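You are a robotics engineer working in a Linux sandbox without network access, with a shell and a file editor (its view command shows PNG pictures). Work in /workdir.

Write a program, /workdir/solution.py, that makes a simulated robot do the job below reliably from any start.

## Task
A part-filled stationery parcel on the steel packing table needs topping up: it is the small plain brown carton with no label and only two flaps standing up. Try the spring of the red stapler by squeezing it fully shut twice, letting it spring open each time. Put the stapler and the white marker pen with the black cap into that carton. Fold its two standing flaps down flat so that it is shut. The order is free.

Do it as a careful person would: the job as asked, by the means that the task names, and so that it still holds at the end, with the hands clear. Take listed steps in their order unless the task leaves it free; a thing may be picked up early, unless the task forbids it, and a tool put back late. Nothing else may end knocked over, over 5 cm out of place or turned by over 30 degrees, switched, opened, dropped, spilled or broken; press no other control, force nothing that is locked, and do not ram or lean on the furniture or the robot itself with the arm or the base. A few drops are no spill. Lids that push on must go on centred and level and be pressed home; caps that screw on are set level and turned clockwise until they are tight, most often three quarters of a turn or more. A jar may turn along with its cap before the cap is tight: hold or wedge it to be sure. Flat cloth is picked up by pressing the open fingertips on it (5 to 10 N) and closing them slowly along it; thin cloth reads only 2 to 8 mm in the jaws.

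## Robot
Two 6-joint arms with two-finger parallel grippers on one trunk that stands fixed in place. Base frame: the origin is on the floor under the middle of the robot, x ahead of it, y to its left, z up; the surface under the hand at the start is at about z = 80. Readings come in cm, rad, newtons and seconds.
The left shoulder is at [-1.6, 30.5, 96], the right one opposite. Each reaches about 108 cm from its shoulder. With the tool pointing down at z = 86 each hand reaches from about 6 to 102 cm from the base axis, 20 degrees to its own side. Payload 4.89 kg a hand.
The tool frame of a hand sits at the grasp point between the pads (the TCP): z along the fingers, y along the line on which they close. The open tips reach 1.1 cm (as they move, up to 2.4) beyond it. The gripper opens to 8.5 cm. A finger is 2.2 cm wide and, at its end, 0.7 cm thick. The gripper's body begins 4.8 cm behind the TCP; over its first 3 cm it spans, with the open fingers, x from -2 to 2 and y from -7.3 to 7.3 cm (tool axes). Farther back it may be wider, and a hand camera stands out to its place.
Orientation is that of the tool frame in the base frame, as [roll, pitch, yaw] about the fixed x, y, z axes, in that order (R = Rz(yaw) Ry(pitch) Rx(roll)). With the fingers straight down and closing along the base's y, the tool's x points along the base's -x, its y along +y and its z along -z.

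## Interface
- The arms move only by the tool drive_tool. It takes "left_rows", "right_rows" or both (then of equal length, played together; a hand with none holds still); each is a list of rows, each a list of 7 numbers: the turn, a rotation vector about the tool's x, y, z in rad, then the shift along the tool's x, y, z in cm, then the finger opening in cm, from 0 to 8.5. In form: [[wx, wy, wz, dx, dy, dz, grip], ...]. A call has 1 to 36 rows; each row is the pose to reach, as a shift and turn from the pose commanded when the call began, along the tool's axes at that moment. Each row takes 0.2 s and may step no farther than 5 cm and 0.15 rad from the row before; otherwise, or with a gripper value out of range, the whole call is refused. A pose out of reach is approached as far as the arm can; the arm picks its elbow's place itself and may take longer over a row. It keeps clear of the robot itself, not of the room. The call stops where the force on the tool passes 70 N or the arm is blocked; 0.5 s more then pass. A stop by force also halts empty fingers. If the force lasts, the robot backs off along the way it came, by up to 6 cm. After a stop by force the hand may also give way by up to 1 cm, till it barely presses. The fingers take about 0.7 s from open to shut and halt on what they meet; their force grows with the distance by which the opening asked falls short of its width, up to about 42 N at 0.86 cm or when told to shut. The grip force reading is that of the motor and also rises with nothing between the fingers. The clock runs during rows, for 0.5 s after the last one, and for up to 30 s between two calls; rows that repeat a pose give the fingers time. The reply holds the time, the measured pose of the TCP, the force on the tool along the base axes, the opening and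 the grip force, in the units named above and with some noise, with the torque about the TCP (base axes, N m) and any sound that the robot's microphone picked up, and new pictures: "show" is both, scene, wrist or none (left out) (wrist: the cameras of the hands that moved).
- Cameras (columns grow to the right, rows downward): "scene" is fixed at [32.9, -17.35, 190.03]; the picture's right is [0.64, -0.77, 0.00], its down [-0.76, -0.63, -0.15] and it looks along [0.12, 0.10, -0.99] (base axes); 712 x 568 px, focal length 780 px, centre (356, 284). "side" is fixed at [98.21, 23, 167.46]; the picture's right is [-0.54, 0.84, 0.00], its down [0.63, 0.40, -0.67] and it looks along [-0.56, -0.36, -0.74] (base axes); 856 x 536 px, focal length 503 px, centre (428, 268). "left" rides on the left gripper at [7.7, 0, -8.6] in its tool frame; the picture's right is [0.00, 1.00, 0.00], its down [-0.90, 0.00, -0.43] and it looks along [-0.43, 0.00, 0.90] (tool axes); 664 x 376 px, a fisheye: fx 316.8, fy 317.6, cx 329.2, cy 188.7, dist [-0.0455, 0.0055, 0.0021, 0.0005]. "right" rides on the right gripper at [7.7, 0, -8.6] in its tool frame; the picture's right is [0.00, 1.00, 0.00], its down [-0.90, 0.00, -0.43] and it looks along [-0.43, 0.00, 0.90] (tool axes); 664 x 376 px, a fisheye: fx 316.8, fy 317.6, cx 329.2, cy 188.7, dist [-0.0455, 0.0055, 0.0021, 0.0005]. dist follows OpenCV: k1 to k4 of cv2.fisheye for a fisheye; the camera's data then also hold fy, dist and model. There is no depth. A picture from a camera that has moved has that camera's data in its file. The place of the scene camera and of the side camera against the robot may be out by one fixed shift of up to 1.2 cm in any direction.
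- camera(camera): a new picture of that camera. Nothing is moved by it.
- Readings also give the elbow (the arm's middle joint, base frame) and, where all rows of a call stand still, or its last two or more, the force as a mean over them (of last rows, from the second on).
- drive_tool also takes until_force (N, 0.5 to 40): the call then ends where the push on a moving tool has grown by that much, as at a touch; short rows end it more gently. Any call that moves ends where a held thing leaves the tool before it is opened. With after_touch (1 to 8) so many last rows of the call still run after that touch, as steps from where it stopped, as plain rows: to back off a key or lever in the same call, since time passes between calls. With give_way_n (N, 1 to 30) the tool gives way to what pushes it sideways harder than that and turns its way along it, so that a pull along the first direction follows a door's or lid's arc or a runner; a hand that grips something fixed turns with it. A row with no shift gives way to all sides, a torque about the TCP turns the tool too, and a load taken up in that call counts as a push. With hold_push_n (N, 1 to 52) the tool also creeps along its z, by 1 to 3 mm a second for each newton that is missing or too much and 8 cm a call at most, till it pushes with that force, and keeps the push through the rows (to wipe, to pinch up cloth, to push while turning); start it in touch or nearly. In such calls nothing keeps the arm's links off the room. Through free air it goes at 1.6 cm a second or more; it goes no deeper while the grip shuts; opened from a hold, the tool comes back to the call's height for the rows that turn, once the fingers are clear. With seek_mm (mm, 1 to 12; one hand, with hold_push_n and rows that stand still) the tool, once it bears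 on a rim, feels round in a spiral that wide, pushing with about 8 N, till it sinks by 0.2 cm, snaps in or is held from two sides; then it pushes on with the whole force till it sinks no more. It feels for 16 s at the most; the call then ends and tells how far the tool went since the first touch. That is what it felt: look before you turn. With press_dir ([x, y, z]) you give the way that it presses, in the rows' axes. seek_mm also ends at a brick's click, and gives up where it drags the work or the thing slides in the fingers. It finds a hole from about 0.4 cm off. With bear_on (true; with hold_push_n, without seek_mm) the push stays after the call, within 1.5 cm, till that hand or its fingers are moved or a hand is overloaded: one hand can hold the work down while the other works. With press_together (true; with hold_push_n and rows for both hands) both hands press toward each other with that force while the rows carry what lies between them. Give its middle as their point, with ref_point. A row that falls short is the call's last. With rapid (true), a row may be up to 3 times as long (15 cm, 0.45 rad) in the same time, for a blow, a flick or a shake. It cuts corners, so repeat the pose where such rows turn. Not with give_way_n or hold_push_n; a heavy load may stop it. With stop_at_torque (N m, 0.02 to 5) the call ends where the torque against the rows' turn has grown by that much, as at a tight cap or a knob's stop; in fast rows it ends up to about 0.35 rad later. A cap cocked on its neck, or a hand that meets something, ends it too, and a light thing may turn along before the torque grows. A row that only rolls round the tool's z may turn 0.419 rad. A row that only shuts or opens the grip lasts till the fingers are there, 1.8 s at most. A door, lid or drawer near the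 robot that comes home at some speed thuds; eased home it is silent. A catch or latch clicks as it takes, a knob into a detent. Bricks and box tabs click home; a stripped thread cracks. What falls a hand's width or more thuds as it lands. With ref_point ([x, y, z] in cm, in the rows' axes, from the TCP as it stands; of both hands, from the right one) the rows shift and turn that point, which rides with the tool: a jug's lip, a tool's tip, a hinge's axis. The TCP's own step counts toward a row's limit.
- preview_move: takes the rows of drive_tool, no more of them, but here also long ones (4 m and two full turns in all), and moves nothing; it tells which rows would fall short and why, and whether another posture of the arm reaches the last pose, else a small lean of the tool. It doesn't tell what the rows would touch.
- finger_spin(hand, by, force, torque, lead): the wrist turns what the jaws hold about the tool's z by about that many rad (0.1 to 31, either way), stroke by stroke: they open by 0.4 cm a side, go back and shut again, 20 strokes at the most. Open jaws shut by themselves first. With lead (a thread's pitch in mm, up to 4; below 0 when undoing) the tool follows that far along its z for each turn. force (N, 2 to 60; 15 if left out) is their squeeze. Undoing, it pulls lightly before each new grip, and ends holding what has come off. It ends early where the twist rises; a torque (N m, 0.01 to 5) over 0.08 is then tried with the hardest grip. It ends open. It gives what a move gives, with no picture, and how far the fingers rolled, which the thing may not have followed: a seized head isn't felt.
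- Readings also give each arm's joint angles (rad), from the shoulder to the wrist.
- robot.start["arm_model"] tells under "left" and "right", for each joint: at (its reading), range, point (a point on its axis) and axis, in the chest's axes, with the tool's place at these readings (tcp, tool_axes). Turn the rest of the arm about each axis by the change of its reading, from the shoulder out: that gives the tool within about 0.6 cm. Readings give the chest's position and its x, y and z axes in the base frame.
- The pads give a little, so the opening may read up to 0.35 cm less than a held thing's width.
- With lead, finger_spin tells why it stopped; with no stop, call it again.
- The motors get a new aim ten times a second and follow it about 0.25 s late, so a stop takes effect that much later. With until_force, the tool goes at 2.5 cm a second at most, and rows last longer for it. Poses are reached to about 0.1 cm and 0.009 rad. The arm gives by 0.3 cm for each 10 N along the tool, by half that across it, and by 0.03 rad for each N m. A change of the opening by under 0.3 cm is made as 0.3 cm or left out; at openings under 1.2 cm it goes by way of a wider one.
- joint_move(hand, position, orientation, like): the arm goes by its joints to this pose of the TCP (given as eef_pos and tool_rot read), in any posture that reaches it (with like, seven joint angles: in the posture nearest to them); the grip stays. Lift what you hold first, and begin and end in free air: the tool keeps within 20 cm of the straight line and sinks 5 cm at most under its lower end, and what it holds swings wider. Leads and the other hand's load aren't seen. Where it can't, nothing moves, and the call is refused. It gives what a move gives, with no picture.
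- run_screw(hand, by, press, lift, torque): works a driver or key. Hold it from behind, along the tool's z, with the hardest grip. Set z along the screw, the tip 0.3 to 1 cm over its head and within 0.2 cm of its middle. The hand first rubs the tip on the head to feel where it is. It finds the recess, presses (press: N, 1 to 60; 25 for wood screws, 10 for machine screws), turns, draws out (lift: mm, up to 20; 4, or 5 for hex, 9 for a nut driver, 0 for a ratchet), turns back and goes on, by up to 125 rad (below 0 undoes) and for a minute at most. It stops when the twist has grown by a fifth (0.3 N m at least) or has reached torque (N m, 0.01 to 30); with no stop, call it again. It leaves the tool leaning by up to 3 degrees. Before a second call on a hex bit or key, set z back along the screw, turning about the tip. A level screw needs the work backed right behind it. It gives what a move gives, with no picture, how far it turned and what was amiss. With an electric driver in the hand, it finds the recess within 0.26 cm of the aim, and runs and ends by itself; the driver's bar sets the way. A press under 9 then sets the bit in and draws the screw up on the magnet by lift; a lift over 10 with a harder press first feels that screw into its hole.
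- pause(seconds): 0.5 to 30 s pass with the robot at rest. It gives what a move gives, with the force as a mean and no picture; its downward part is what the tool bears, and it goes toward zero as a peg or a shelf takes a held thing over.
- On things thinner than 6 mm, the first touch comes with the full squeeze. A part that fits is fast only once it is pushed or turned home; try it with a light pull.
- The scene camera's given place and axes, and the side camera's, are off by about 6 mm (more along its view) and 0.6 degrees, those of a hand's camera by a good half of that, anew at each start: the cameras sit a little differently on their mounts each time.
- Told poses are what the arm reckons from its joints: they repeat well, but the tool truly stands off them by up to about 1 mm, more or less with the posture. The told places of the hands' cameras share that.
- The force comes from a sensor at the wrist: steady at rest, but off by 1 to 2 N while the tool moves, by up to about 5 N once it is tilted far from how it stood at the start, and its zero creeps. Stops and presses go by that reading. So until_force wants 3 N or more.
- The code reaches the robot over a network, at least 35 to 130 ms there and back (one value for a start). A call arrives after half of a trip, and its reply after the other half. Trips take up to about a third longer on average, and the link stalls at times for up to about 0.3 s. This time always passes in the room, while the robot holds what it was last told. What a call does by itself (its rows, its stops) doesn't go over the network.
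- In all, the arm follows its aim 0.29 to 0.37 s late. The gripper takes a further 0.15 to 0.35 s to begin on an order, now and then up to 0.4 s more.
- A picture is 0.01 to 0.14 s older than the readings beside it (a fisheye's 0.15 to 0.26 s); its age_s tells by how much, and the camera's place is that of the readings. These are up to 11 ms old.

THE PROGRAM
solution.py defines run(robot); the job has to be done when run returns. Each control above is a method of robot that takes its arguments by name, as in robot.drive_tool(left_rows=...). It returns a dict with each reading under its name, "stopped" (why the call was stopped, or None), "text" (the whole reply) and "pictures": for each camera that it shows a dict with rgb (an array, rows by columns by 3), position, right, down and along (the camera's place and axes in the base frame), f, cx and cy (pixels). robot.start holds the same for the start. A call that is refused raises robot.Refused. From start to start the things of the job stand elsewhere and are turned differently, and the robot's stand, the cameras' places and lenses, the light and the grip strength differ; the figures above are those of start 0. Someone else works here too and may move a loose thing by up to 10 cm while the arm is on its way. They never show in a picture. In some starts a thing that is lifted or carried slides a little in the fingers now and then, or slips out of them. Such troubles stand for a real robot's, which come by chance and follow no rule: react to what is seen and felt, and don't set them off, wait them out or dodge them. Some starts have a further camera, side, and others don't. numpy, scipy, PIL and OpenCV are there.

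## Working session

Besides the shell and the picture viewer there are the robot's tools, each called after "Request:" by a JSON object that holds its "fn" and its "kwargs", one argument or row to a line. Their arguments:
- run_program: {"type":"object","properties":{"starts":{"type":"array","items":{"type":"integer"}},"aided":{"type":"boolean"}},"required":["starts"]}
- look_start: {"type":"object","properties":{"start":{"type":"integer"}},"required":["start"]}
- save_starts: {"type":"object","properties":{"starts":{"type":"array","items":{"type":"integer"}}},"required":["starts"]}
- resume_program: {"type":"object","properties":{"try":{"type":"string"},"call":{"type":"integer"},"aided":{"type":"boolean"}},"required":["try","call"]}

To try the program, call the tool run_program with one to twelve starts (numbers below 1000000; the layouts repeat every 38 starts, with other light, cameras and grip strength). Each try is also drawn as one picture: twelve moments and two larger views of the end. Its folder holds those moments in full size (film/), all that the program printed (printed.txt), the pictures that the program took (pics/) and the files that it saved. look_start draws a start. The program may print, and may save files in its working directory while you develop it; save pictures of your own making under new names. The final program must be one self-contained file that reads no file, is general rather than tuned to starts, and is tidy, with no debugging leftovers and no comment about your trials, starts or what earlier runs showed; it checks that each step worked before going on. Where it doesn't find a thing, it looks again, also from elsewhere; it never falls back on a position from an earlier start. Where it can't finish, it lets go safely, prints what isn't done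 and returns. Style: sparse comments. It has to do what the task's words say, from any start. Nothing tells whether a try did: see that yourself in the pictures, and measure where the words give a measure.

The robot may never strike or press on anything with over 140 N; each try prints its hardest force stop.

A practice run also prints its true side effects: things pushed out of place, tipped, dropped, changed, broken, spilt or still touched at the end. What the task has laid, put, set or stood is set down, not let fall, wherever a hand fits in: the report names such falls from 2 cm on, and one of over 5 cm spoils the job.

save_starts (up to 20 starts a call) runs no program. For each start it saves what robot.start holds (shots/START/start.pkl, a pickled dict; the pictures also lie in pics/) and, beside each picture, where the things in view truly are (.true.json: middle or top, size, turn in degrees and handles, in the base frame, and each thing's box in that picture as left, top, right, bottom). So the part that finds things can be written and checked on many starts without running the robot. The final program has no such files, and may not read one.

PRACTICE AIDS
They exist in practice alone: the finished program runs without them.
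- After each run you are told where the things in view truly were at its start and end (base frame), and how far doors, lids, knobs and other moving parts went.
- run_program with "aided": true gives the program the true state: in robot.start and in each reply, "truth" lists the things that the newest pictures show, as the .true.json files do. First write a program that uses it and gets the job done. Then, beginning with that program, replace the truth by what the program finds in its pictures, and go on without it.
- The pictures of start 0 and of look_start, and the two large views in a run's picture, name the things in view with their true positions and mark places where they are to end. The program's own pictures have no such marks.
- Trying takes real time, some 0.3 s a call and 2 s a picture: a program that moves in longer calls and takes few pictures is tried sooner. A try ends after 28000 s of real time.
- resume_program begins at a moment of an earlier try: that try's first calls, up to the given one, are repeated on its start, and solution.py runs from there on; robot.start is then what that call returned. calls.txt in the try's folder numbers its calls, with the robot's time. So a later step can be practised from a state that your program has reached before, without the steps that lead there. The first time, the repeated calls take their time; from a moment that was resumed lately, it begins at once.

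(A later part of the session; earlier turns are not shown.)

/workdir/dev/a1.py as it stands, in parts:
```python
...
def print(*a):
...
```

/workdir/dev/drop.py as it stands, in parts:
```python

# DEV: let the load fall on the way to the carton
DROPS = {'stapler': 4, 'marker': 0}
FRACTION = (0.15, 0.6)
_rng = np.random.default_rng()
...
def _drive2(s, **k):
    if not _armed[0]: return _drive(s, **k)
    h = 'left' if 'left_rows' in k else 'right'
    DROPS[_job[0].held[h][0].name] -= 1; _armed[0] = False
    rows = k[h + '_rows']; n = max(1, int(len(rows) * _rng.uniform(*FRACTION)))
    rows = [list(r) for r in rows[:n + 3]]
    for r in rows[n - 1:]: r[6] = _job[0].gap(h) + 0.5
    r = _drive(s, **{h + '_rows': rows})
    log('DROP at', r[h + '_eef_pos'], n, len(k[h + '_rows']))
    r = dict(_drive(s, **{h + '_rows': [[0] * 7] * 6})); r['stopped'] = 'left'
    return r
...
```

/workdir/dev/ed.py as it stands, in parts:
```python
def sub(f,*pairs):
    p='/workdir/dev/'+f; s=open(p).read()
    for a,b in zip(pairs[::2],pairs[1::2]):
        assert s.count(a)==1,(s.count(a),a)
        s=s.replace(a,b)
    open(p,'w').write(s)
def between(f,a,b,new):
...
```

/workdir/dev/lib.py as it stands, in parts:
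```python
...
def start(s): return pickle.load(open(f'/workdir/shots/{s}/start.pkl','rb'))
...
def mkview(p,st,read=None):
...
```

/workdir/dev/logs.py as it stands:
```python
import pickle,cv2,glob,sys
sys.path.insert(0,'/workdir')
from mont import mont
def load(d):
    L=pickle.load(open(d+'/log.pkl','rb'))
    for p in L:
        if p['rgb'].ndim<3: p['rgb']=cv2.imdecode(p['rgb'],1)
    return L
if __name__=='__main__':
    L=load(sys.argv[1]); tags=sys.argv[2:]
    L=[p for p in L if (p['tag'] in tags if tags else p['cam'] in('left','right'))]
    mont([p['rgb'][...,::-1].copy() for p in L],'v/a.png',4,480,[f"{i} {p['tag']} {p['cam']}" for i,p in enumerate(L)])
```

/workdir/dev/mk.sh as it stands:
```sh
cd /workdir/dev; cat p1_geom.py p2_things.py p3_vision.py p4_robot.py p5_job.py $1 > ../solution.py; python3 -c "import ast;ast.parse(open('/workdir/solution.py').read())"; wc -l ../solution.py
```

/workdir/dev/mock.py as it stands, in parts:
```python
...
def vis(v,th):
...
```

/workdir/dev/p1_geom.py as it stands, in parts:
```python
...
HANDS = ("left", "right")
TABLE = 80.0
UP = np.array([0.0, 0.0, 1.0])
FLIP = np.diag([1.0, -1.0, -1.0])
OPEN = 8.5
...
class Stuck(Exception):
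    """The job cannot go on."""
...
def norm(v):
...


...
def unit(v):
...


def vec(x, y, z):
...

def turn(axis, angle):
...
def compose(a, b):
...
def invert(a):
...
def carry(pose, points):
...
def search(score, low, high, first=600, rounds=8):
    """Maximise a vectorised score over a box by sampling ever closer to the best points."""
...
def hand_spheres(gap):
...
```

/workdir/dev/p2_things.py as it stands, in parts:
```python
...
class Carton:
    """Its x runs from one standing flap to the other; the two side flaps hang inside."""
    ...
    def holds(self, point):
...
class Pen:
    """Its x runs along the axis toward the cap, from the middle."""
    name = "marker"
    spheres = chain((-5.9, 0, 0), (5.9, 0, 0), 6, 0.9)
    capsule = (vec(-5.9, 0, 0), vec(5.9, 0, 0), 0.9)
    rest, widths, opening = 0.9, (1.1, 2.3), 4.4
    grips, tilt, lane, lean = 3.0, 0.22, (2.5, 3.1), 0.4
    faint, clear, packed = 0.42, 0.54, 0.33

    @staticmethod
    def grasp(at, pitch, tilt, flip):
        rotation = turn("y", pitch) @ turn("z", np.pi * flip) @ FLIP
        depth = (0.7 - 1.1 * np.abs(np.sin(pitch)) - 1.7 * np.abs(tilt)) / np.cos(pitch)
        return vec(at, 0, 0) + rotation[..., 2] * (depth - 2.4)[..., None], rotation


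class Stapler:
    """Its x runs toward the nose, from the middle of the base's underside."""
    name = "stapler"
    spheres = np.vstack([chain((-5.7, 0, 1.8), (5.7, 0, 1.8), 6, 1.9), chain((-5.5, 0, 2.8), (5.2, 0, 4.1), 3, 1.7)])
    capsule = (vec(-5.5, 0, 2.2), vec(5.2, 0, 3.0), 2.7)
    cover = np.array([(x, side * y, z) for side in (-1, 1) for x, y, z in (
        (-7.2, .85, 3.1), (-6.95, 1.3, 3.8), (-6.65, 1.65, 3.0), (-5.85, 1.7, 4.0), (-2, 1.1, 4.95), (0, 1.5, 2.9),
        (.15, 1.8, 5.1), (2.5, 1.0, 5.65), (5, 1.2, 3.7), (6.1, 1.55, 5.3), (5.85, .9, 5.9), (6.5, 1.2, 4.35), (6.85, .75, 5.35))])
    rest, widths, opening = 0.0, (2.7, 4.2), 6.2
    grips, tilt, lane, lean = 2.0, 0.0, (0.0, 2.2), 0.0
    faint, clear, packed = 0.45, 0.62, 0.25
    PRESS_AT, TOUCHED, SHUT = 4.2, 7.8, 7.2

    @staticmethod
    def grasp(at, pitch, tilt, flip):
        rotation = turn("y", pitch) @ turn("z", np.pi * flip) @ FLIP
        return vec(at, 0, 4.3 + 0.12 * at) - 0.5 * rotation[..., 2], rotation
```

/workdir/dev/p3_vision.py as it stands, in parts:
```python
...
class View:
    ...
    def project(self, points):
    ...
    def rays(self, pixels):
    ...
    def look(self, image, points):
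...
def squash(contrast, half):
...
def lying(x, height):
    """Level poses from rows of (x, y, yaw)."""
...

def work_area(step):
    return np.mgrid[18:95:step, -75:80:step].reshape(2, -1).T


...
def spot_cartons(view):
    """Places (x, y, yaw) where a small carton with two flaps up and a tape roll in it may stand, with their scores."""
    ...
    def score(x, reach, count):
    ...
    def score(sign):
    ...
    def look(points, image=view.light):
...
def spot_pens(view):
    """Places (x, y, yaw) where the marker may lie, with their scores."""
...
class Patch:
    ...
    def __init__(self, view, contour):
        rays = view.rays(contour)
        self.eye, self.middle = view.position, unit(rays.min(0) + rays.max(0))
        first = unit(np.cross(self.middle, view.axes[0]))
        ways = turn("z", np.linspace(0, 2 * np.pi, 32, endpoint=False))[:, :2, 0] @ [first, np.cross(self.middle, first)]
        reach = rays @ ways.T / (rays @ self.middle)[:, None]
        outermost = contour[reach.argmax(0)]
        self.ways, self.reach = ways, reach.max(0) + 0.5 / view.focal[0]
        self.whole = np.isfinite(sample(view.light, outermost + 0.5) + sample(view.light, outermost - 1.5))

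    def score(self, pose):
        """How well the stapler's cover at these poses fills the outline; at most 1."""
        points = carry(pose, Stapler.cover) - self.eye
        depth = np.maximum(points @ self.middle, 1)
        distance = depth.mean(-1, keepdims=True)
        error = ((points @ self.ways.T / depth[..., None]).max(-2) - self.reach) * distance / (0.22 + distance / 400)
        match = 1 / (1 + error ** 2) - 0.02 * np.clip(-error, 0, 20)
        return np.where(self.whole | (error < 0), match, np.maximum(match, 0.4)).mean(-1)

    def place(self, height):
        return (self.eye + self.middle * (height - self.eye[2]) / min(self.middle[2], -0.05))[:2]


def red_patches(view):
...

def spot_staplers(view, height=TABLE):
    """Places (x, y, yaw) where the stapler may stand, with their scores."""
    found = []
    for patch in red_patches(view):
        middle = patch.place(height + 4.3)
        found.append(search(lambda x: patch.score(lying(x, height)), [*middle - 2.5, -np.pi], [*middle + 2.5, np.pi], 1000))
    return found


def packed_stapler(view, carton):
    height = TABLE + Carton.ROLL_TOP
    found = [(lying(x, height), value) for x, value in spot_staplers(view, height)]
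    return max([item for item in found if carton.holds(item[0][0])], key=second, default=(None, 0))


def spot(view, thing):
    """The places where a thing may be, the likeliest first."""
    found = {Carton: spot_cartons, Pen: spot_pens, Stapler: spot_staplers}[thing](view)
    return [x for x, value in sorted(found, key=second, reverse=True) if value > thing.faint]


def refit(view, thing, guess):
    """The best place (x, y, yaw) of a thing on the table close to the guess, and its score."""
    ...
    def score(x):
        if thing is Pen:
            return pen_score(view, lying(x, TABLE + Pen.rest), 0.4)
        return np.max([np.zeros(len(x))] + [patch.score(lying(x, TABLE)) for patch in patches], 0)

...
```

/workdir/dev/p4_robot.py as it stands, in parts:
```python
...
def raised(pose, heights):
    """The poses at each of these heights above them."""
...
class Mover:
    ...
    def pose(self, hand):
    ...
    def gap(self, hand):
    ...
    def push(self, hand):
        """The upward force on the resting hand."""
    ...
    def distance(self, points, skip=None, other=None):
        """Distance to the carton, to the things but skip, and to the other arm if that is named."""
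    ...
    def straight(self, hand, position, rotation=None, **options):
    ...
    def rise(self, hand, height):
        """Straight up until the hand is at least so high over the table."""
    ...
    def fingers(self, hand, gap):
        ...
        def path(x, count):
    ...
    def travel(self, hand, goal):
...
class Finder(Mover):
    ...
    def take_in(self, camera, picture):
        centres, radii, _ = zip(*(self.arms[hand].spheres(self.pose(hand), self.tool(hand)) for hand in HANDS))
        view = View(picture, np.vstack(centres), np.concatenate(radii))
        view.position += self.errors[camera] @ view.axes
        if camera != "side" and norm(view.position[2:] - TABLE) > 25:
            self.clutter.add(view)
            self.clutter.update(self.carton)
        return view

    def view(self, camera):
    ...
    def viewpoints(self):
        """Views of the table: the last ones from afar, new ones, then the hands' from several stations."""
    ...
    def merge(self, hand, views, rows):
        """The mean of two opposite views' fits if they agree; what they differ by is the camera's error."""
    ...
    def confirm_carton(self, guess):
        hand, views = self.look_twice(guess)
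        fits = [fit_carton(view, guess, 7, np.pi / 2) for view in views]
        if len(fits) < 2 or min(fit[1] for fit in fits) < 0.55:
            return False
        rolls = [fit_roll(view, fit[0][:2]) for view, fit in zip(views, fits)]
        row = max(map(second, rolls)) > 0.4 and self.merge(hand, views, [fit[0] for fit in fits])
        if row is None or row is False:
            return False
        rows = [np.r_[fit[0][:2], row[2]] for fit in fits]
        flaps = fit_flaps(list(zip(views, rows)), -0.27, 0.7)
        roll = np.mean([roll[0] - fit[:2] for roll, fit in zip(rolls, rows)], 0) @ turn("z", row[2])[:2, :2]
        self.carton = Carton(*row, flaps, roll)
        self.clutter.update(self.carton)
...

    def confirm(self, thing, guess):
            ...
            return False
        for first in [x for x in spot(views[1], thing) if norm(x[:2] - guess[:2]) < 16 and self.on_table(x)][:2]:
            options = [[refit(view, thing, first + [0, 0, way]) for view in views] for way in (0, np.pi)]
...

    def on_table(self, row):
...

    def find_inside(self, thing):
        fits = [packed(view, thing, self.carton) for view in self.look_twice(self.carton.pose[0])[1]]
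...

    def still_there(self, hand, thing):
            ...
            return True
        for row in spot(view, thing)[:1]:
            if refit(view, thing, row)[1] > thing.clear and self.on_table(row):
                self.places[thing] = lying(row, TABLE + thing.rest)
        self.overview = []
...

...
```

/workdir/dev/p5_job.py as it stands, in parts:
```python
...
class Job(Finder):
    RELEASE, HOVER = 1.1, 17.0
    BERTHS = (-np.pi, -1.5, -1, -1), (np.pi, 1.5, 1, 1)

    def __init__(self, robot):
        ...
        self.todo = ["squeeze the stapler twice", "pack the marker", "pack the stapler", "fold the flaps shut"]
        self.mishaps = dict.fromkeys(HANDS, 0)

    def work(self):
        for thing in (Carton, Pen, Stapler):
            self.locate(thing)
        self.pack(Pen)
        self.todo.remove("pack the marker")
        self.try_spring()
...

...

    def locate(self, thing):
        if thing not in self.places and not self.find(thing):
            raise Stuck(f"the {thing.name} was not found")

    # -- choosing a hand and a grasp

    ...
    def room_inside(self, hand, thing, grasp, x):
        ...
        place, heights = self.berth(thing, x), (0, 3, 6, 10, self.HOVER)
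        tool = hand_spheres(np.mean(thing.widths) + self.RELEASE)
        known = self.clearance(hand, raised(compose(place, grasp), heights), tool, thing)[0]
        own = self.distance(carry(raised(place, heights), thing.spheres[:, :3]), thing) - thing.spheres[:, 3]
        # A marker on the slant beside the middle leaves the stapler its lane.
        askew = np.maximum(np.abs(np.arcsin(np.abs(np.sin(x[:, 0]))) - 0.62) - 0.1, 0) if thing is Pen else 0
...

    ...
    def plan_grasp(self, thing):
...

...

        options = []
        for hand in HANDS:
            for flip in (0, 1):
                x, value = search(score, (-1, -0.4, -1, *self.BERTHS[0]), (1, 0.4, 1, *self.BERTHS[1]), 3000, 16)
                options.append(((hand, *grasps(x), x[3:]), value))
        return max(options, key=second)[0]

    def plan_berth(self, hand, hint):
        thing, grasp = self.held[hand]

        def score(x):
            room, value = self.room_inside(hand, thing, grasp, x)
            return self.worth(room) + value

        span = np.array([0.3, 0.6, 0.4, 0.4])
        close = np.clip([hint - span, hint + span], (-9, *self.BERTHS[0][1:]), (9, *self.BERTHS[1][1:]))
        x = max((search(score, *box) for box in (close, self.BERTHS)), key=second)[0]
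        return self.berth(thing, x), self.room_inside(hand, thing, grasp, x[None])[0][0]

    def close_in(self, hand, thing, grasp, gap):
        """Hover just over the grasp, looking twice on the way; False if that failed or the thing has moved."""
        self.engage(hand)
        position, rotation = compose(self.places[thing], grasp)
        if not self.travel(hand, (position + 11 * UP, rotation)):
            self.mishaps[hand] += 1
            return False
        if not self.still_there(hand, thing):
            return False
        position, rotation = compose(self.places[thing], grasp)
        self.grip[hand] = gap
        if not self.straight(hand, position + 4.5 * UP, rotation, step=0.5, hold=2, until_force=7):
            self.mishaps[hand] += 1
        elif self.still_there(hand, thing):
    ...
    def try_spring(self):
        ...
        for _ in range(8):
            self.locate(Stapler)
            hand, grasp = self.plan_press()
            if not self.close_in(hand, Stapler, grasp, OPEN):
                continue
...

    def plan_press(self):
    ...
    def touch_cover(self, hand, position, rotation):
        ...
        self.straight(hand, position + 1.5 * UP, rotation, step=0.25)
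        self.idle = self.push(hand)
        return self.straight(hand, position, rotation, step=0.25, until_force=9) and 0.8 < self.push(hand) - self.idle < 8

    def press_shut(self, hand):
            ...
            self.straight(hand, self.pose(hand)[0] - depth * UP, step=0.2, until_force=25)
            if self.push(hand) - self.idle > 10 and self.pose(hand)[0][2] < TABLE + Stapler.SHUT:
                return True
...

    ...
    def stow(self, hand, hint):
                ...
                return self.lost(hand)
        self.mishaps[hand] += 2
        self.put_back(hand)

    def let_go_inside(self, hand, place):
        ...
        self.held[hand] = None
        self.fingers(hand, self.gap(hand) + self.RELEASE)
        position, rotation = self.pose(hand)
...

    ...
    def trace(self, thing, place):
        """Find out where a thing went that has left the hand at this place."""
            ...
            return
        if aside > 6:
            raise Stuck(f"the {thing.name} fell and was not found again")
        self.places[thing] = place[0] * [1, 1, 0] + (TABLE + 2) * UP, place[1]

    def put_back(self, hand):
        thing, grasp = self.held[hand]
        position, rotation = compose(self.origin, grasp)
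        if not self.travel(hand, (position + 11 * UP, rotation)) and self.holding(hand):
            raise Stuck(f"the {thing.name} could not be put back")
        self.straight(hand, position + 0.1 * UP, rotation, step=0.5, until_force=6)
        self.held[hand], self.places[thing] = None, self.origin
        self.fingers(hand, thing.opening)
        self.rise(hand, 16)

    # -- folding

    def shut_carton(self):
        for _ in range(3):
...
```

```bash
cd /workdir && cat dev/ed.py && cp -r dev dev_bak1 && python3 - <<'EOF'
import sys; sys.path.insert(0,'dev')
from ed import *
import os; os.chdir('/workdir/dev')
# ---- things
sub('p2_things.py',
'''    rest, widths, opening = 0.9, (1.1, 2.3), 4.4
''','''    rest, widths, opening, release = 0.9, (1.1, 2.3), 4.4, 1.1
''',
'''    rest, widths, opening = 0.0, (2.7, 4.2), 6.2
''','''    base = None
    rest, widths, opening, release = 0.0, (2.7, 4.2), 6.2, 1.1
''')
open('p2_things.py','a').write('''

def fallen_stapler(side):
    def laid(points):
        return points[..., [0, 2, 1]] * [1, side, 1] + [0, -2.55 * side, 1.9]

    class Fallen(Stapler):
        """The stapler on its side, its cover toward one end of y. Base holds lines on and just beyond its dark base."""
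        cover, base = laid(Stapler.cover), laid(vec(np.linspace(-6, 6.5, 8), [[1.7], [0]], [[0.4], [-1.3]]))
        spheres = np.column_stack([laid(Stapler.spheres[:, :3]), Stapler.spheres[:, 3]])
        widths, opening, release = (2.7, 5.6), OPEN, 2.0

        @staticmethod
        def grasp(at, pitch, tilt, flip):
            rotation = turn("y", pitch) @ turn("z", np.pi * flip) @ FLIP
            return vec(at - 1, 0, 1.1) - 2.1 * rotation[..., 2], rotation

    return Fallen


KINDS = {Pen.name: [Pen], Stapler.name: [Stapler, fallen_stapler(1), fallen_stapler(-1)]}
''')
# ---- vision
sub('p3_vision.py',
'''        self.eye, self.middle = view.position, unit(rays.min(0) + rays.max(0))
''','''        self.view, self.middle = view, unit(rays.min(0) + rays.max(0))
''',
'''    def score(self, pose):
        """How well the stapler's cover at these poses fills the outline; at most 1."""
        points = carry(pose, Stapler.cover) - self.eye
''','''    def score(self, kind, pose):
        """How well the stapler's cover at these poses fills the outline; at most 1."""
        points = carry(pose, kind.cover) - self.view.position
''',
'''        return np.where(self.whole | (error < 0), match, np.maximum(match, 0.4)).mean(-1)
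''','''        value = np.where(self.whole | (error < 0), match, np.maximum(match, 0.4)).mean(-1)
        if kind.base is None:
            return value
        on, beyond = (self.view.look(self.view.light, carry(pose, line)) for line in kind.base)
        return value + 0.25 * (squash(beyond - on, 0.2).mean(-1) - 1)
''',
'''        return (self.eye + self.middle * (height - self.eye[2]) / min(self.middle[2], -0.05))[:2]
''','''        eye = self.view.position
        return (eye + self.middle * (height - eye[2]) / min(self.middle[2], -0.05))[:2]
''',
'''def spot_staplers(view, height=TABLE):
    """Places (x, y, yaw) where the stapler may stand, with their scores."""
    found = []
    for patch in red_patches(view):
        middle = patch.place(height + 4.3)
        found.append(search(lambda x: patch.score(lying(x, height)), [*middle - 2.5, -np.pi], [*middle + 2.5, np.pi], 1000))
    return found
''','''def spot_staplers(view, kind, height):
    """Places (x, y, yaw) where the stapler may be at this height, with their scores."""
    found, centre = [], (kind.cover.min(0) + kind.cover.max(0)) / 2

    def rows(x):
        return x - (turn("z", x[..., 2]) @ centre) * [1, 1, 0]

    for patch in red_patches(view):
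        middle = patch.place(height + centre[2])
        x, value = search(lambda x: patch.score(kind, lying(rows(x), height)), [*middle - 2.5, -np.pi], [*middle + 2.5, np.pi], 1000)
        found.append((rows(x), value))
    return found
''',
'''for x, value in spot_staplers(view, height)]''','''for x, value in spot_staplers(view, Stapler, height)]''',
'''    found = {Carton: spot_cartons, Pen: spot_pens, Stapler: spot_staplers}[thing](view)
''','''    found = spot_cartons(view) if thing is Carton else spot_pens(view) if thing is Pen else spot_staplers(view, thing, TABLE)
''',
'''[patch.score(lying(x, TABLE)) for patch in patches]''','''[patch.score(thing, lying(x, TABLE)) for patch in patches]''',
'''def work_area(step):
    return np.mgrid[18:95:step, -75:80:step].reshape(2, -1).T
''','''def work_area(step):
    return np.mgrid[NEAREST[0]:FARTHEST[0]:step, NEAREST[1]:FARTHEST[1]:step].reshape(2, -1).T
''')
sub('p1_geom.py','''TABLE = 80.0
''','''TABLE = 80.0
NEAREST, FARTHEST = (18, -75), (95, 80)
''')
EOF
cat dev/lib.py; cat dev/v10.py | head -40
```

```text
def sub(f,*pairs):
    p='/workdir/dev/'+f; s=open(p).read()
    for a,b in zip(pairs[::2],pairs[1::2]):
        assert s.count(a)==1,(s.count(a),a)
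        s=s.replace(a,b)
    open(p,'w').write(s)
def between(f,a,b,new):
    p='/workdir/dev/'+f; s=open(p).read(); i=s.index(a); j=s.index(b,i) if b else len(s)
    open(p,'w').write(s[:i]+new+s[j:])
import sys,pickle
sys.path.insert(0,'/workdir'); sys.path.insert(0,'/workdir/dev')
import os
for _f in ('p1_geom','p2_things','p3_vision','p4_robot','p5_job'):
    if os.path.exists(f'/workdir/dev/{_f}.py'): exec(compile(open(f'/workdir/dev/{_f}.py').read(),f'/workdir/dev/{_f}.py','exec'))
np.set_printoptions(precision=2, suppress=True, linewidth=160)
from logs import load
from mont import mont
from tab import truth
def start(s): return pickle.load(open(f'/workdir/shots/{s}/start.pkl','rb'))
def tcarton(T):
    f,b=T['plain parcel carton front flap'],T['plain parcel carton back flap']
    c=(np.array(f['pivot'])+b['pivot'])/2; d=np.array(b['pivot'])-f['pivot']
    return Carton(c[0],c[1],np.arctan2(d[1],d[0]),np.radians([f['now'],b['now']]))
def rpose(r,hand): return np.array(r[hand+'_eef_pos']),Rotation.from_euler('xyz',r[hand+'_tool_rot']).as_matrix()
def tstapler(T):
    t=T['stapler']; a=T['stapler arm']; y=unit(a['axis']); return np.r_[t['centre'][:2],np.arctan2(y[1],y[0])-np.pi/2]
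def tpen(T):
    t=T['marker pen']; return np.r_[t['centre'][:2],np.radians(t['yaw'])]
def tc(T):
    c=tcarton(T); return np.r_[c.pose[0][:2],c.yaw]
def wrap(a,p=2*np.pi): return (a+p/2)%p-p/2
RUNS=[f'runs/006_start{s}' for s in (1,4,7,11,13,16,19,23,26,30,36,37)]+['runs/005_start0']
STARTS=[i for i in range(39) if i!=6]
def mkview(p,st,read=None):
    read=read or p.get('read') or st
    S=[Arm(st,h).spheres(rpose(read,h),hand_spheres(read[h+'_finger_gap'])) for h in HANDS]
    return View(p,np.vstack([a[0] for a in S]),np.concatenate([a[1] for a in S]))
import sys,time; sys.path.insert(0,'/workdir/dev')
from lib import *
for r in RUNS:
    s=int(r.split('start')[1]); st=start(s); A=load(r); o=f'{s:2d} '
    for p in A:
        if p['tag'] in('carton','after','filled'):
            v=mkview(p,st); T=p['truth']; pl,val=packed_pen(v,tcarton(T))
            o+='%s %.2f'%(p['tag'][0],val)+(' e%.1f|'%norm(pl[0][:2]-tpen(T)[:2]) if p['tag']!='carton' else '|')
    o+='  lid '
    for p in A:
        if p['tag'] in('shut','fold','filled'): o+='%s%.1f '%(p['tag'][:2],lid_opening(mkview(p,st),tcarton(p['truth'])))
    print(o)
```

```bash
cd /workdir && python3 - <<'EOF'
import sys; sys.path.insert(0,'dev')
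from ed import *
sub('p2_things.py','KINDS = {Pen.name: [Pen],','KINDS = {Carton.name: [Carton], Pen.name: [Pen],')
sub('p4_robot.py','norm(view.position[2:] - TABLE) > 25','view.position[2] > TABLE + 25',
'''        row = max(map(second, rolls)) > 0.4 and self.merge(hand, views, [fit[0] for fit in fits])
        if row is None or row is False:
''','''        row = self.merge(hand, views, [fit[0] for fit in fits]) if max(map(second, rolls)) > 0.4 else None
        if row is None:
''',
'''        for row in spot(view, thing)[:1]:
            if refit(view, thing, row)[1] > thing.clear and self.on_table(row):
''','''        for row in self.guesses(view, thing)[:1]:
            if refit(view, thing, row)[1] > thing.clear:
''')
between('p4_robot.py','        for first in [x for x in spot(views[1]','    def find_inside','''        options = []
        for kind in KINDS[thing.name]:
            for first in [x for x in self.guesses(views[1], kind) if norm(x[:2] - guess[:2]) < 16][:2]:
                for way in (0, np.pi):
                    rows, values = zip(*(refit(view, kind, first + [0, 0, way]) for view in views))
                    options.append(((kind, rows), np.mean(values)))
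        for (kind, rows), value in sorted(options, key=second, reverse=True):
            row = self.merge(hand, views, rows) if value > kind.clear else None
            if row is not None:
                self.places[kind] = lying(row, TABLE + kind.rest)
                return True
        return False

    def guesses(self, view, thing):
        """Likely places of a thing on the table, outside the carton."""
        rows = [x for x in spot(view, thing) if np.all((x[:2] > NEAREST) & (x[:2] < FARTHEST))]
        return [x for x in rows if not (self.carton and self.carton.holds(vec(x[0], x[1], TABLE)))]

    def find(self, thing):
        for view in self.viewpoints():
            if any(self.confirm(thing, guess) for guess in self.guesses(view, KINDS[thing.name][0])[:2]):
                return True
        return False

    def locate(self, thing):
        """Find a thing unless its place is known; returns its kind, which tells how it lies."""
        kinds = KINDS[thing.name]
        if not any(kind in self.places for kind in kinds) and not self.find(thing):
            raise Stuck(f"the {thing.name} was not found")
        return max(kinds, key=lambda kind: kind in self.places)

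''')
sub('p5_job.py','''    def locate(self, thing):
        if thing not in self.places and not self.find(thing):
            raise Stuck(f"the {thing.name} was not found")

''','',
'''    RELEASE, HOVER = 1.1, 17.0
''','''    HOVER = 17.0
''',
'''        self.mishaps = dict.fromkeys(HANDS, 0)

    def work''','''        self.mishaps = dict.fromkeys(HANDS, 0)
        self.idle_force, self.origin = 0.0, None

    def work''',
'''        tool = hand_spheres(np.mean(thing.widths) + self.RELEASE)
''','''        tool = hand_spheres(np.mean(thing.widths) + thing.release)
''',
'''        own = self.distance(carry(raised(place, heights), thing.spheres[:, :3]), thing) - thing.spheres[:, 3]
''','''        points, radii = carry(raised(place, heights), thing.spheres[:, :3]), thing.spheres[:, 3]
        # Where no lane is free, the thing may rest on the one packed before it.
        beside = self.distance(points, thing) - radii
        own = np.minimum(self.carton.distance(points) - radii, np.maximum(beside, 0.05 * beside))
''',
'''            self.locate(Stapler)
            hand, grasp = self.plan_press()
''','''            if self.locate(Stapler) is not Stapler:
                raise Stuck("the stapler does not stand upright")
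            hand, grasp = self.plan_press()
''',
'''        self.idle = self.push(hand)
        return self.straight(hand, position, rotation, step=0.25, until_force=9) and 0.8 < self.push(hand) - self.idle < 8
''','''        self.idle_force = self.push(hand)
        return self.straight(hand, position, rotation, step=0.25, until_force=9) and 0.8 < self.push(hand) - self.idle_force < 8
''',
'self.push(hand) - self.idle > 10','self.push(hand) - self.idle_force > 10',
'''            self.locate(thing)
            if self.carton.holds(self.places[thing][0]):
''','''            thing = self.locate(thing)
            if self.carton.holds(self.places[thing][0]):
''',
'''        self.mishaps[hand] += 2
        self.put_back(hand)
''','''        self.mishaps[hand] += 2
        self.trace(thing, self.put_back(hand))
''',
'self.gap(hand) + self.RELEASE','self.gap(hand) + thing.release',
'''        if aside > 6:
            raise Stuck(f"the {thing.name} fell and was not found again")
        self.places[thing] = place[0] * [1, 1, 0] + (TABLE + 2) * UP, place[1]
''','''        if thing is not Pen or aside > Carton.HALF + 2:
            raise Stuck(f"the {thing.name} fell and was not found again")
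        print("The marker left the hand over the carton and is nowhere on the table; it is taken to lie hidden inside.")
        self.places[thing] = self.carton.pose
''')
between('p5_job.py','    def put_back','    # -- folding','''    def put_back(self, hand):
        """Set the held thing down where it was taken, or failing that right below; returns its place."""
        thing, grasp = self.held[hand]
        position, rotation = compose(self.origin, grasp)
        self.travel(hand, (position + 11 * UP, rotation))
        self.straight(hand, vec(*self.pose(hand)[0][:2], position[2] + 0.1), step=0.5, until_force=6)
        place = compose(self.pose(hand), invert(grasp))
        self.held[hand] = None
        self.fingers(hand, max(self.gap(hand), thing.widths[0]) + thing.release)
        self.rise(hand, 24)
        return place

''')
EOF
cat > dev/v12.py <<'EOF'
import sys,glob; sys.path.insert(0,'/workdir/dev')
from lib import *
# kind scores on wrist pictures that show the stapler on the table
for r in sys.argv[1:]:
    s=int(r.split('start')[1]); st=start(s); A=load(r); o=r[5:]+': '
    for p in A:
        T=p['truth']
        if p['cam'] not in HANDS or 'stapler' not in T or T['stapler']['centre'][2]>83: continue
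        v=mkview(p,st); c=np.array(T['stapler']['centre']); px=v.project(c)
        if norm(px-v.centre)>150 or norm(c-v.position)>60: continue
        vals=[]
        for k in KINDS['stapler']:
            f=[(x,val) for x,val in spot_staplers(v,k,TABLE) if norm(x[:2]-c[:2])<8]
            vals.append(refit(v,k,max(f,key=second)[0]) if f else (np.zeros(3),0))
        if T['stapler']['tilt']>45: o+='\n  F%s '%p['tag']+' '.join('%.2f %s'%(b,a) for a,b in vals)
        else: o+='%.2f/%.2f '%(vals[0][1],max(vals[1][1],vals[2][1]))
    print(o)
EOF
python3 dev/v12.py runs/011_start1 runs/011_start16 runs/010_start{7,19,22,36}
```

```text
011_start1: 0.82/0.27 0.95/0.33 0.89/0.25 0.92/0.14 0.82/0.30 0.97/0.18 0.78/0.26 0.92/0.17 0.78/0.28 0.97/0.14 0.95/0.12 0.89/0.23 0.95/0.31 0.96/0.15 0.93/0.13 0.93/0.28 0.91/0.22 0.97/0.17 0.94/0.12 
  F36 0.43 [61.56  5.01 -1.88] 0.42 [61.35  0.24  1.34] 0.40 [61.44  0.22 -1.53]
  F39 0.61 [60.16  0.42  1.75] 0.73 [58.68  0.03 -1.68] 0.83 [61.91  0.08 -1.43]
  F40 0.60 [60.67 -0.51 -1.41] 0.65 [62.05  0.18  1.48] 0.83 [62.11  0.27 -1.42]
  F41 0.59 [60.04  1.17  1.57] 0.59 [62.3   0.62  1.48] 0.83 [62.23  0.75 -1.41]
  F42 0.62 [60.31 -1.19 -1.68] 0.73 [62.2  -0.65  1.48] 0.80 [62.16 -0.55 -1.4 ]
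  F44 0.59 [59.99  1.27  1.57] 0.63 [58.91  0.65 -1.66] 0.82 [62.2   0.78 -1.41]
  F45 0.61 [60.96 -1.02 -1.58] 0.73 [58.91 -0.64 -1.66] 0.79 [62.21 -0.5  -1.4 ]
  F47 0.60 [60.    1.34  1.58] 0.62 [58.96  0.65 -1.66] 0.80 [62.26  0.79 -1.42]
  F48 0.61 [60.26 -1.02 -1.69] 0.78 [62.2  -0.61  1.49] 0.81 [62.14 -0.5  -1.4 ]
  F50 0.60 [59.93 -0.41 -1.51] 0.65 [62.1   0.21  1.48] 0.83 [62.14  0.31 -1.42]
  F51 0.63 [60.15  0.48  1.74] 0.73 [58.7   0.05 -1.68] 0.84 [61.94  0.11 -1.43]
  F59 0.43 [61.52  5.05 -1.88] 0.42 [61.34  0.16  1.34] 0.38 [61.44  0.16 -1.53]
  F61 0.37 [58.73 -0.79 -1.79] 0.34 [60.6   0.16  1.22] 0.30 [60.73  7.47 -1.24]
011_start16: 0.95/0.70 0.94/0.48 0.96/0.36 0.98/0.18 0.84/0.16 0.98/0.20 0.85/0.14 0.95/0.28 0.95/0.29 0.98/0.19 0.94/0.38 0.96/0.18 0.95/0.13 0.92/0.35 0.98/0.19 0.95/0.11 0.95/0.10 0.98/0.17 0.91/0.37 0.95/0.17 0.93/0.14 0.97/0.24 0.68/0.40 0.99/0.17 0.97/0.11 
010_start7: 0.98/0.27 0.95/0.47 0.96/0.38 0.96/0.28 0.97/0.26 0.95/0.22 0.95/0.20 0.96/0.29 0.94/0.25 0.90/0.13 0.85/0.08 
010_start19: 0.95/0.50 0.96/0.41 0.94/0.39 0.93/0.32 0.87/0.32 0.86/0.18 0.85/0.10 
010_start22: 0.94/0.40 0.95/0.43 0.95/0.40 0.90/0.23 0.89/0.40 0.92/0.24 0.84/0.22 0.79/0.17 0.71/0.16 
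010_start36: 0.95/0.38 0.93/0.40 0.96/0.39 0.92/0.26 0.84/0.37 0.90/0.13 0.82/0.15 0.93/0.20 0.91/0.18 
```

```bash
cd /workdir && python3 - <<'EOF'
import sys; sys.path.insert(0,'dev')
from ed import *
sub('drop.py',"DROPS = {'stapler': 4, 'marker': 0}","DROPS = {'stapler': 1, 'marker': 3}\nTIP = True",
"FRACTION = (0.15, 0.6)","FRACTION = (0.3, 0.9)",
"    for r in rows[n - 1:]","""    if TIP and _job[0].held[h][0].name == 'stapler':
        p, R = _job[0].pose(h); away = (p - _job[0].carton.pose[0]) * [1, 1, 0]; away = unit(unit(away) - [0.7, 0, 0])
        sign = np.sign(R[:, 1] @ away); rows = [[sign * 0.1 * i, 0, 0, 0, 0, 0, 0] for i in [*range(1, 10), 9, 9, 9, 9, 9]]; n = 11
    for r in rows[n - 1:]""")
EOF
sh dev/mk.sh trace.py; python3 dev/mock.py 13 | tail -3; cat dev/scen.sh; sh dev/mk.sh "trace.py drop.py"
```

```text
1286 ../solution.py
cd /workdir
printf '%s\n' "0 movemarker movestapler" "26 latemarker latestapler" "36 farmarker farstapler" "1 slipmarker slipstapler" "3 fallmarker fallstapler" "7 inmarker instapler" "8 carton" "9 block1" "10 block" "11 blind" "12 wrongway" "14 hidden" "15 flap" "16 gonemarker" "17 gonecarton" | xargs -P2 -L1 sh -c 'python3 dev/mock.py "$@" 2>&1 | grep -v EVENT | tail -4 | tr "\n" " " | cut -c1-330; echo' _
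1315 ../solution.pyTraceback (most recent call last):
  File "/workdir/dev/mock.py", line 81, in <module>
    os.makedirs('/tmp/mock%d'%os.getpid(),exist_ok=True); os.chdir('/tmp/mock%d'%os.getpid()); r=Robot(); G['run'](r)
                                                                                                          ~~~~~~~~^^^
  File "trace.py", line 55, in run
    _run = run
             ^
  File "solution.py", line 1222, in run
    step()
    ~~~~^^
  File "solution.py", line 922, in work
    self.locate(thing)
    ~~~~~~~~~~~^^^^^^^
  File "solution.py", line 869, in locate
    if not any(kind in self.places for kind in kinds) and not self.find(thing):
                                                              ~~~~~~~~~^^^^^^^
  File "trace.py", line 20, in g
    if enter: log('>', name, args, 't=%.0f' % _job[0].now['t'])
             ^^^^^^^^^^
  File "solution.py", line 862, in find
    if any(self.confirm(thing, guess) for guess in self.guesses(view, KINDS[thing.name][0])[:2]):
       ~~~^^^^^^^^^^^^^^^^^^^^^^^^^^^^^^^^^^^^^^^^^^^^^^^^^^^^^^^^^^^^^^^^^^^^^^^^^^^^^^^^^^^^^^
  File "solution.py", line 862, in <genexpr>
    if any(self.confirm(thing, guess) for guess in self.guesses(view, KINDS[thing.name][0])[:2]):
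           ~~~~~~~~~~~~^^^^^^^^^^^^^^
  File "trace.py", line 20, in g
    if enter: log('>', name, args, 't=%.0f' % _job[0].now['t'])
             ^^^^^^^^^^
  File "solution.py", line 844, in confirm
    for first in [x for x in self.guesses(views[1], kind) if norm(x[:2] - guess[:2]) < 16][:2]:
                             ~~~~~~~~~~~~^^^^^^^^^^^^^^^^
  File "solution.py", line 857, in guesses
    rows = [x for x in spot(view, thing) if np.all((x[:2] > NEAREST) & (x[:2] < FARTHEST))]
                       ~~~~^^^^^^^^^^^^^
  File "/workdir/dev/mock.py", line 70, in <lambda>
    G['spot']=lambda v,th:[true(th)+N(.3 if v.fisheye is not None else 1)+[0,0,np.pi*(th is Stapler and 'wrongway' in SC)]] if vis(v,th) else []
                                                                                                                               ~~~^^^^^^
  File "/workdir/dev/mock.py", line 68, in vis
    x=true(th); return np.isfinite(v.look(v.light,vec(x[0],x[1],82))) and not (v.fisheye is None and 'blind' in SC) and 'gone'+th.name not in SC and (th is Carton or not W['carton'].holds(P[th][0]))
  File "/workdir/dev/mock.py", line 66, in true
    def true(th): return row_of(W['carton'].pose if th is Carton else P[th])
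                                                                      ~^^^^
KeyError: <class 'Fallen'>
```

```bash
cd /workdir && sed -n 62,80p dev/mock.py
```

```text
        if camera in HANDS:
            p['rgb']=np.full((376,664,3),128,np.uint8); q,R=s.pose[camera]; p['position']=q+R@[7.7,0,-8.6]
            for k,v in(('right',(0,1,0)),('down',(-.9,0,-.43)),('along',(-.43,0,.9))): p[k]=R@v
        r=s.read(); r['pictures']={camera:p}; return r
def true(th): return row_of(W['carton'].pose if th is Carton else P[th])
def vis(v,th):
    x=true(th); return np.isfinite(v.look(v.light,vec(x[0],x[1],82))) and not (v.fisheye is None and 'blind' in SC) and 'gone'+th.name not in SC and (th is Carton or not W['carton'].holds(P[th][0]))
N=lambda k:RNG.normal(size=3)*[k,k,.01]
G['spot']=lambda v,th:[true(th)+N(.3 if v.fisheye is not None else 1)+[0,0,np.pi*(th is Stapler and 'wrongway' in SC)]] if vis(v,th) else []
def refit_(v,th,g):
    x=true(th)+N(.1); x[2]=g[2]+lib.wrap(x[2]-g[2],np.pi); fl=abs(lib.wrap(x[2]-true(th)[2]))>1
    return (x,0.9+0.02*(fl==('wrongway' in SC and th is Stapler))) if vis(v,th) and norm(x[:2]-g[:2])<2.5 and abs(x[2]-g[2])<.3 else (g,.1)
G['refit']=refit_
G['fit_carton']=lambda v,g,*a:(true(Carton)+N(.1),.9,.5)
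G['fit_roll']=lambda v,g:(true(Carton)[:2]+N(.1)[:2],.7)
G['fit_flaps']=lambda *a:list(W['carton'].flaps)
G['packed']=lambda v,th,c:(P[th],.6) if W['carton'].holds(P[th][0]) and 'hidden' not in SC else (None,0)
G['lid_opening']=lambda v,c:0.2 if W['carton'].flaps.min()>1.5 else 8
if tr: exec(compile(tr,'trace.py','exec'),G)
```

```bash
cd /workdir && python3 - <<'EOF'
import sys; sys.path.insert(0,'dev')
from ed import *
sub('mock.py',"def vis(v,th):\n","def vis(v,th):\n    if th.__name__=='Fallen': return False\n")
EOF
sh dev/mk.sh trace.py; sh dev/scen.sh 2>&1 | cut -c1-230; sh dev/mk.sh "trace.py drop.py"
```

```text
1286 ../solution.py
Done. 0 ['movemarker', 'movestapler'] presses 2 in [True, True] flaps [1.6 1.6] t 251 calls 115 pics 25 room 0.7  /tmp/mock4402 

Done. 26 ['latemarker', 'latestapler'] presses 2 in [True, True] flaps [1.6 1.6] t 241 calls 108 pics 23 room 1.2  /tmp/mock4404 

Done. 36 ['farmarker', 'farstapler'] presses 2 in [True, True] flaps [1.6 1.6] t 246 calls 112 pics 27 room 1.1  /tmp/mock4418 

Done. 1 ['slipmarker', 'slipstapler'] presses 2 in [True, True] flaps [1.6 1.6] t 245 calls 113 pics 24 room 1.1  /tmp/mock4426 

Done. 7 ['inmarker', 'instapler'] presses 2 in [True, True] flaps [1.6 1.6] t 216 calls 96 pics 22 room 1.5  /tmp/mock4443 

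Done. 3 ['fallmarker', 'fallstapler'] presses 2 in [True, True] flaps [1.6 1.6] t 295 calls 133 pics 32 room 1.2  /tmp/mock4435 

Done. 8 ['carton'] presses 2 in [True, True] flaps [1.6 1.6] t 207 calls 94 pics 21 room 1.1  /tmp/mock4451 

Done. 9 ['block1'] presses 2 in [True, True] flaps [1.6 1.6] t 215 calls 98 pics 21 room 1.0  /tmp/mock4459 

Done. 11 ['blind'] presses 2 in [True, True] flaps [1.6 1.6] t 230 calls 106 pics 27 room 1.0  /tmp/mock4475 

Done. 12 ['wrongway'] presses 2 in [True, True] flaps [1.6 1.6] t 228 calls 105 pics 22 room 1.0  /tmp/mock4483 

The marker left the hand over the carton and is nowhere on the table; it is taken to lie hidden inside. Trouble: the stapler fell and was not found again Not done: pack the stapler, fold the flaps shut 14 ['hidden'] presses 2 in [

Done. 15 ['flap'] presses 2 in [True, True] flaps [1.6 1.6] t 213 calls 95 pics 20 room 1.1  /tmp/mock4499 

Trouble: the marker was not found Not done: squeeze the stapler twice, pack the marker, pack the stapler, fold the flaps shut 16 ['gonemarker'] presses 0 in [False, False] flaps [0.  0.1] t 50 calls 26 pics 11 room 9.0  /tmp/mock4

Trouble: the carton was not found Not done: squeeze the stapler twice, pack the marker, pack the stapler, fold the flaps shut 17 ['gonecarton'] presses 0 in [False, False] flaps [0.  0.1] t 35 calls 18 pics 7 room 9.0  /tmp/mock45

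Trouble: the marker could not be put in Not done: squeeze the stapler twice, pack the marker, pack the stapler, fold the flaps shut 10 ['block'] presses 0 in [False, False] flaps [0.  0.1] t 980 calls 409 pics 108 room 0.4  /tmp/m

1315 ../solution.py
```

```bash
cd /workdir && python3 - <<'EOF'
import sys; sys.path.insert(0,'dev')
from ed import *
sub('p5_job.py','''        if thing is not Pen or aside > Carton.HALF + 2:
''','''        if not (self.carton.holds(place[0]) or thing is Pen and aside < Carton.HALF + 2):
''','''print("The marker left the hand over the carton and is nowhere on the table; it is taken to lie hidden inside.")''',
'''print(f"The {thing.name} left the hand at the carton and is nowhere on the table; it is taken to lie hidden inside.")''')
EOF
sh dev/mk.sh trace.py; python3 dev/mock.py 14 hidden | tail -2; sh dev/mk.sh "trace.py drop.py"
```

```text
1286 ../solution.py
Done.
14 ['hidden'] presses 2 in [True, True] flaps [1.6 1.6] t 337 calls 154 pics 42 room 1.4  /tmp/mock4653
1315 ../solution.py
```

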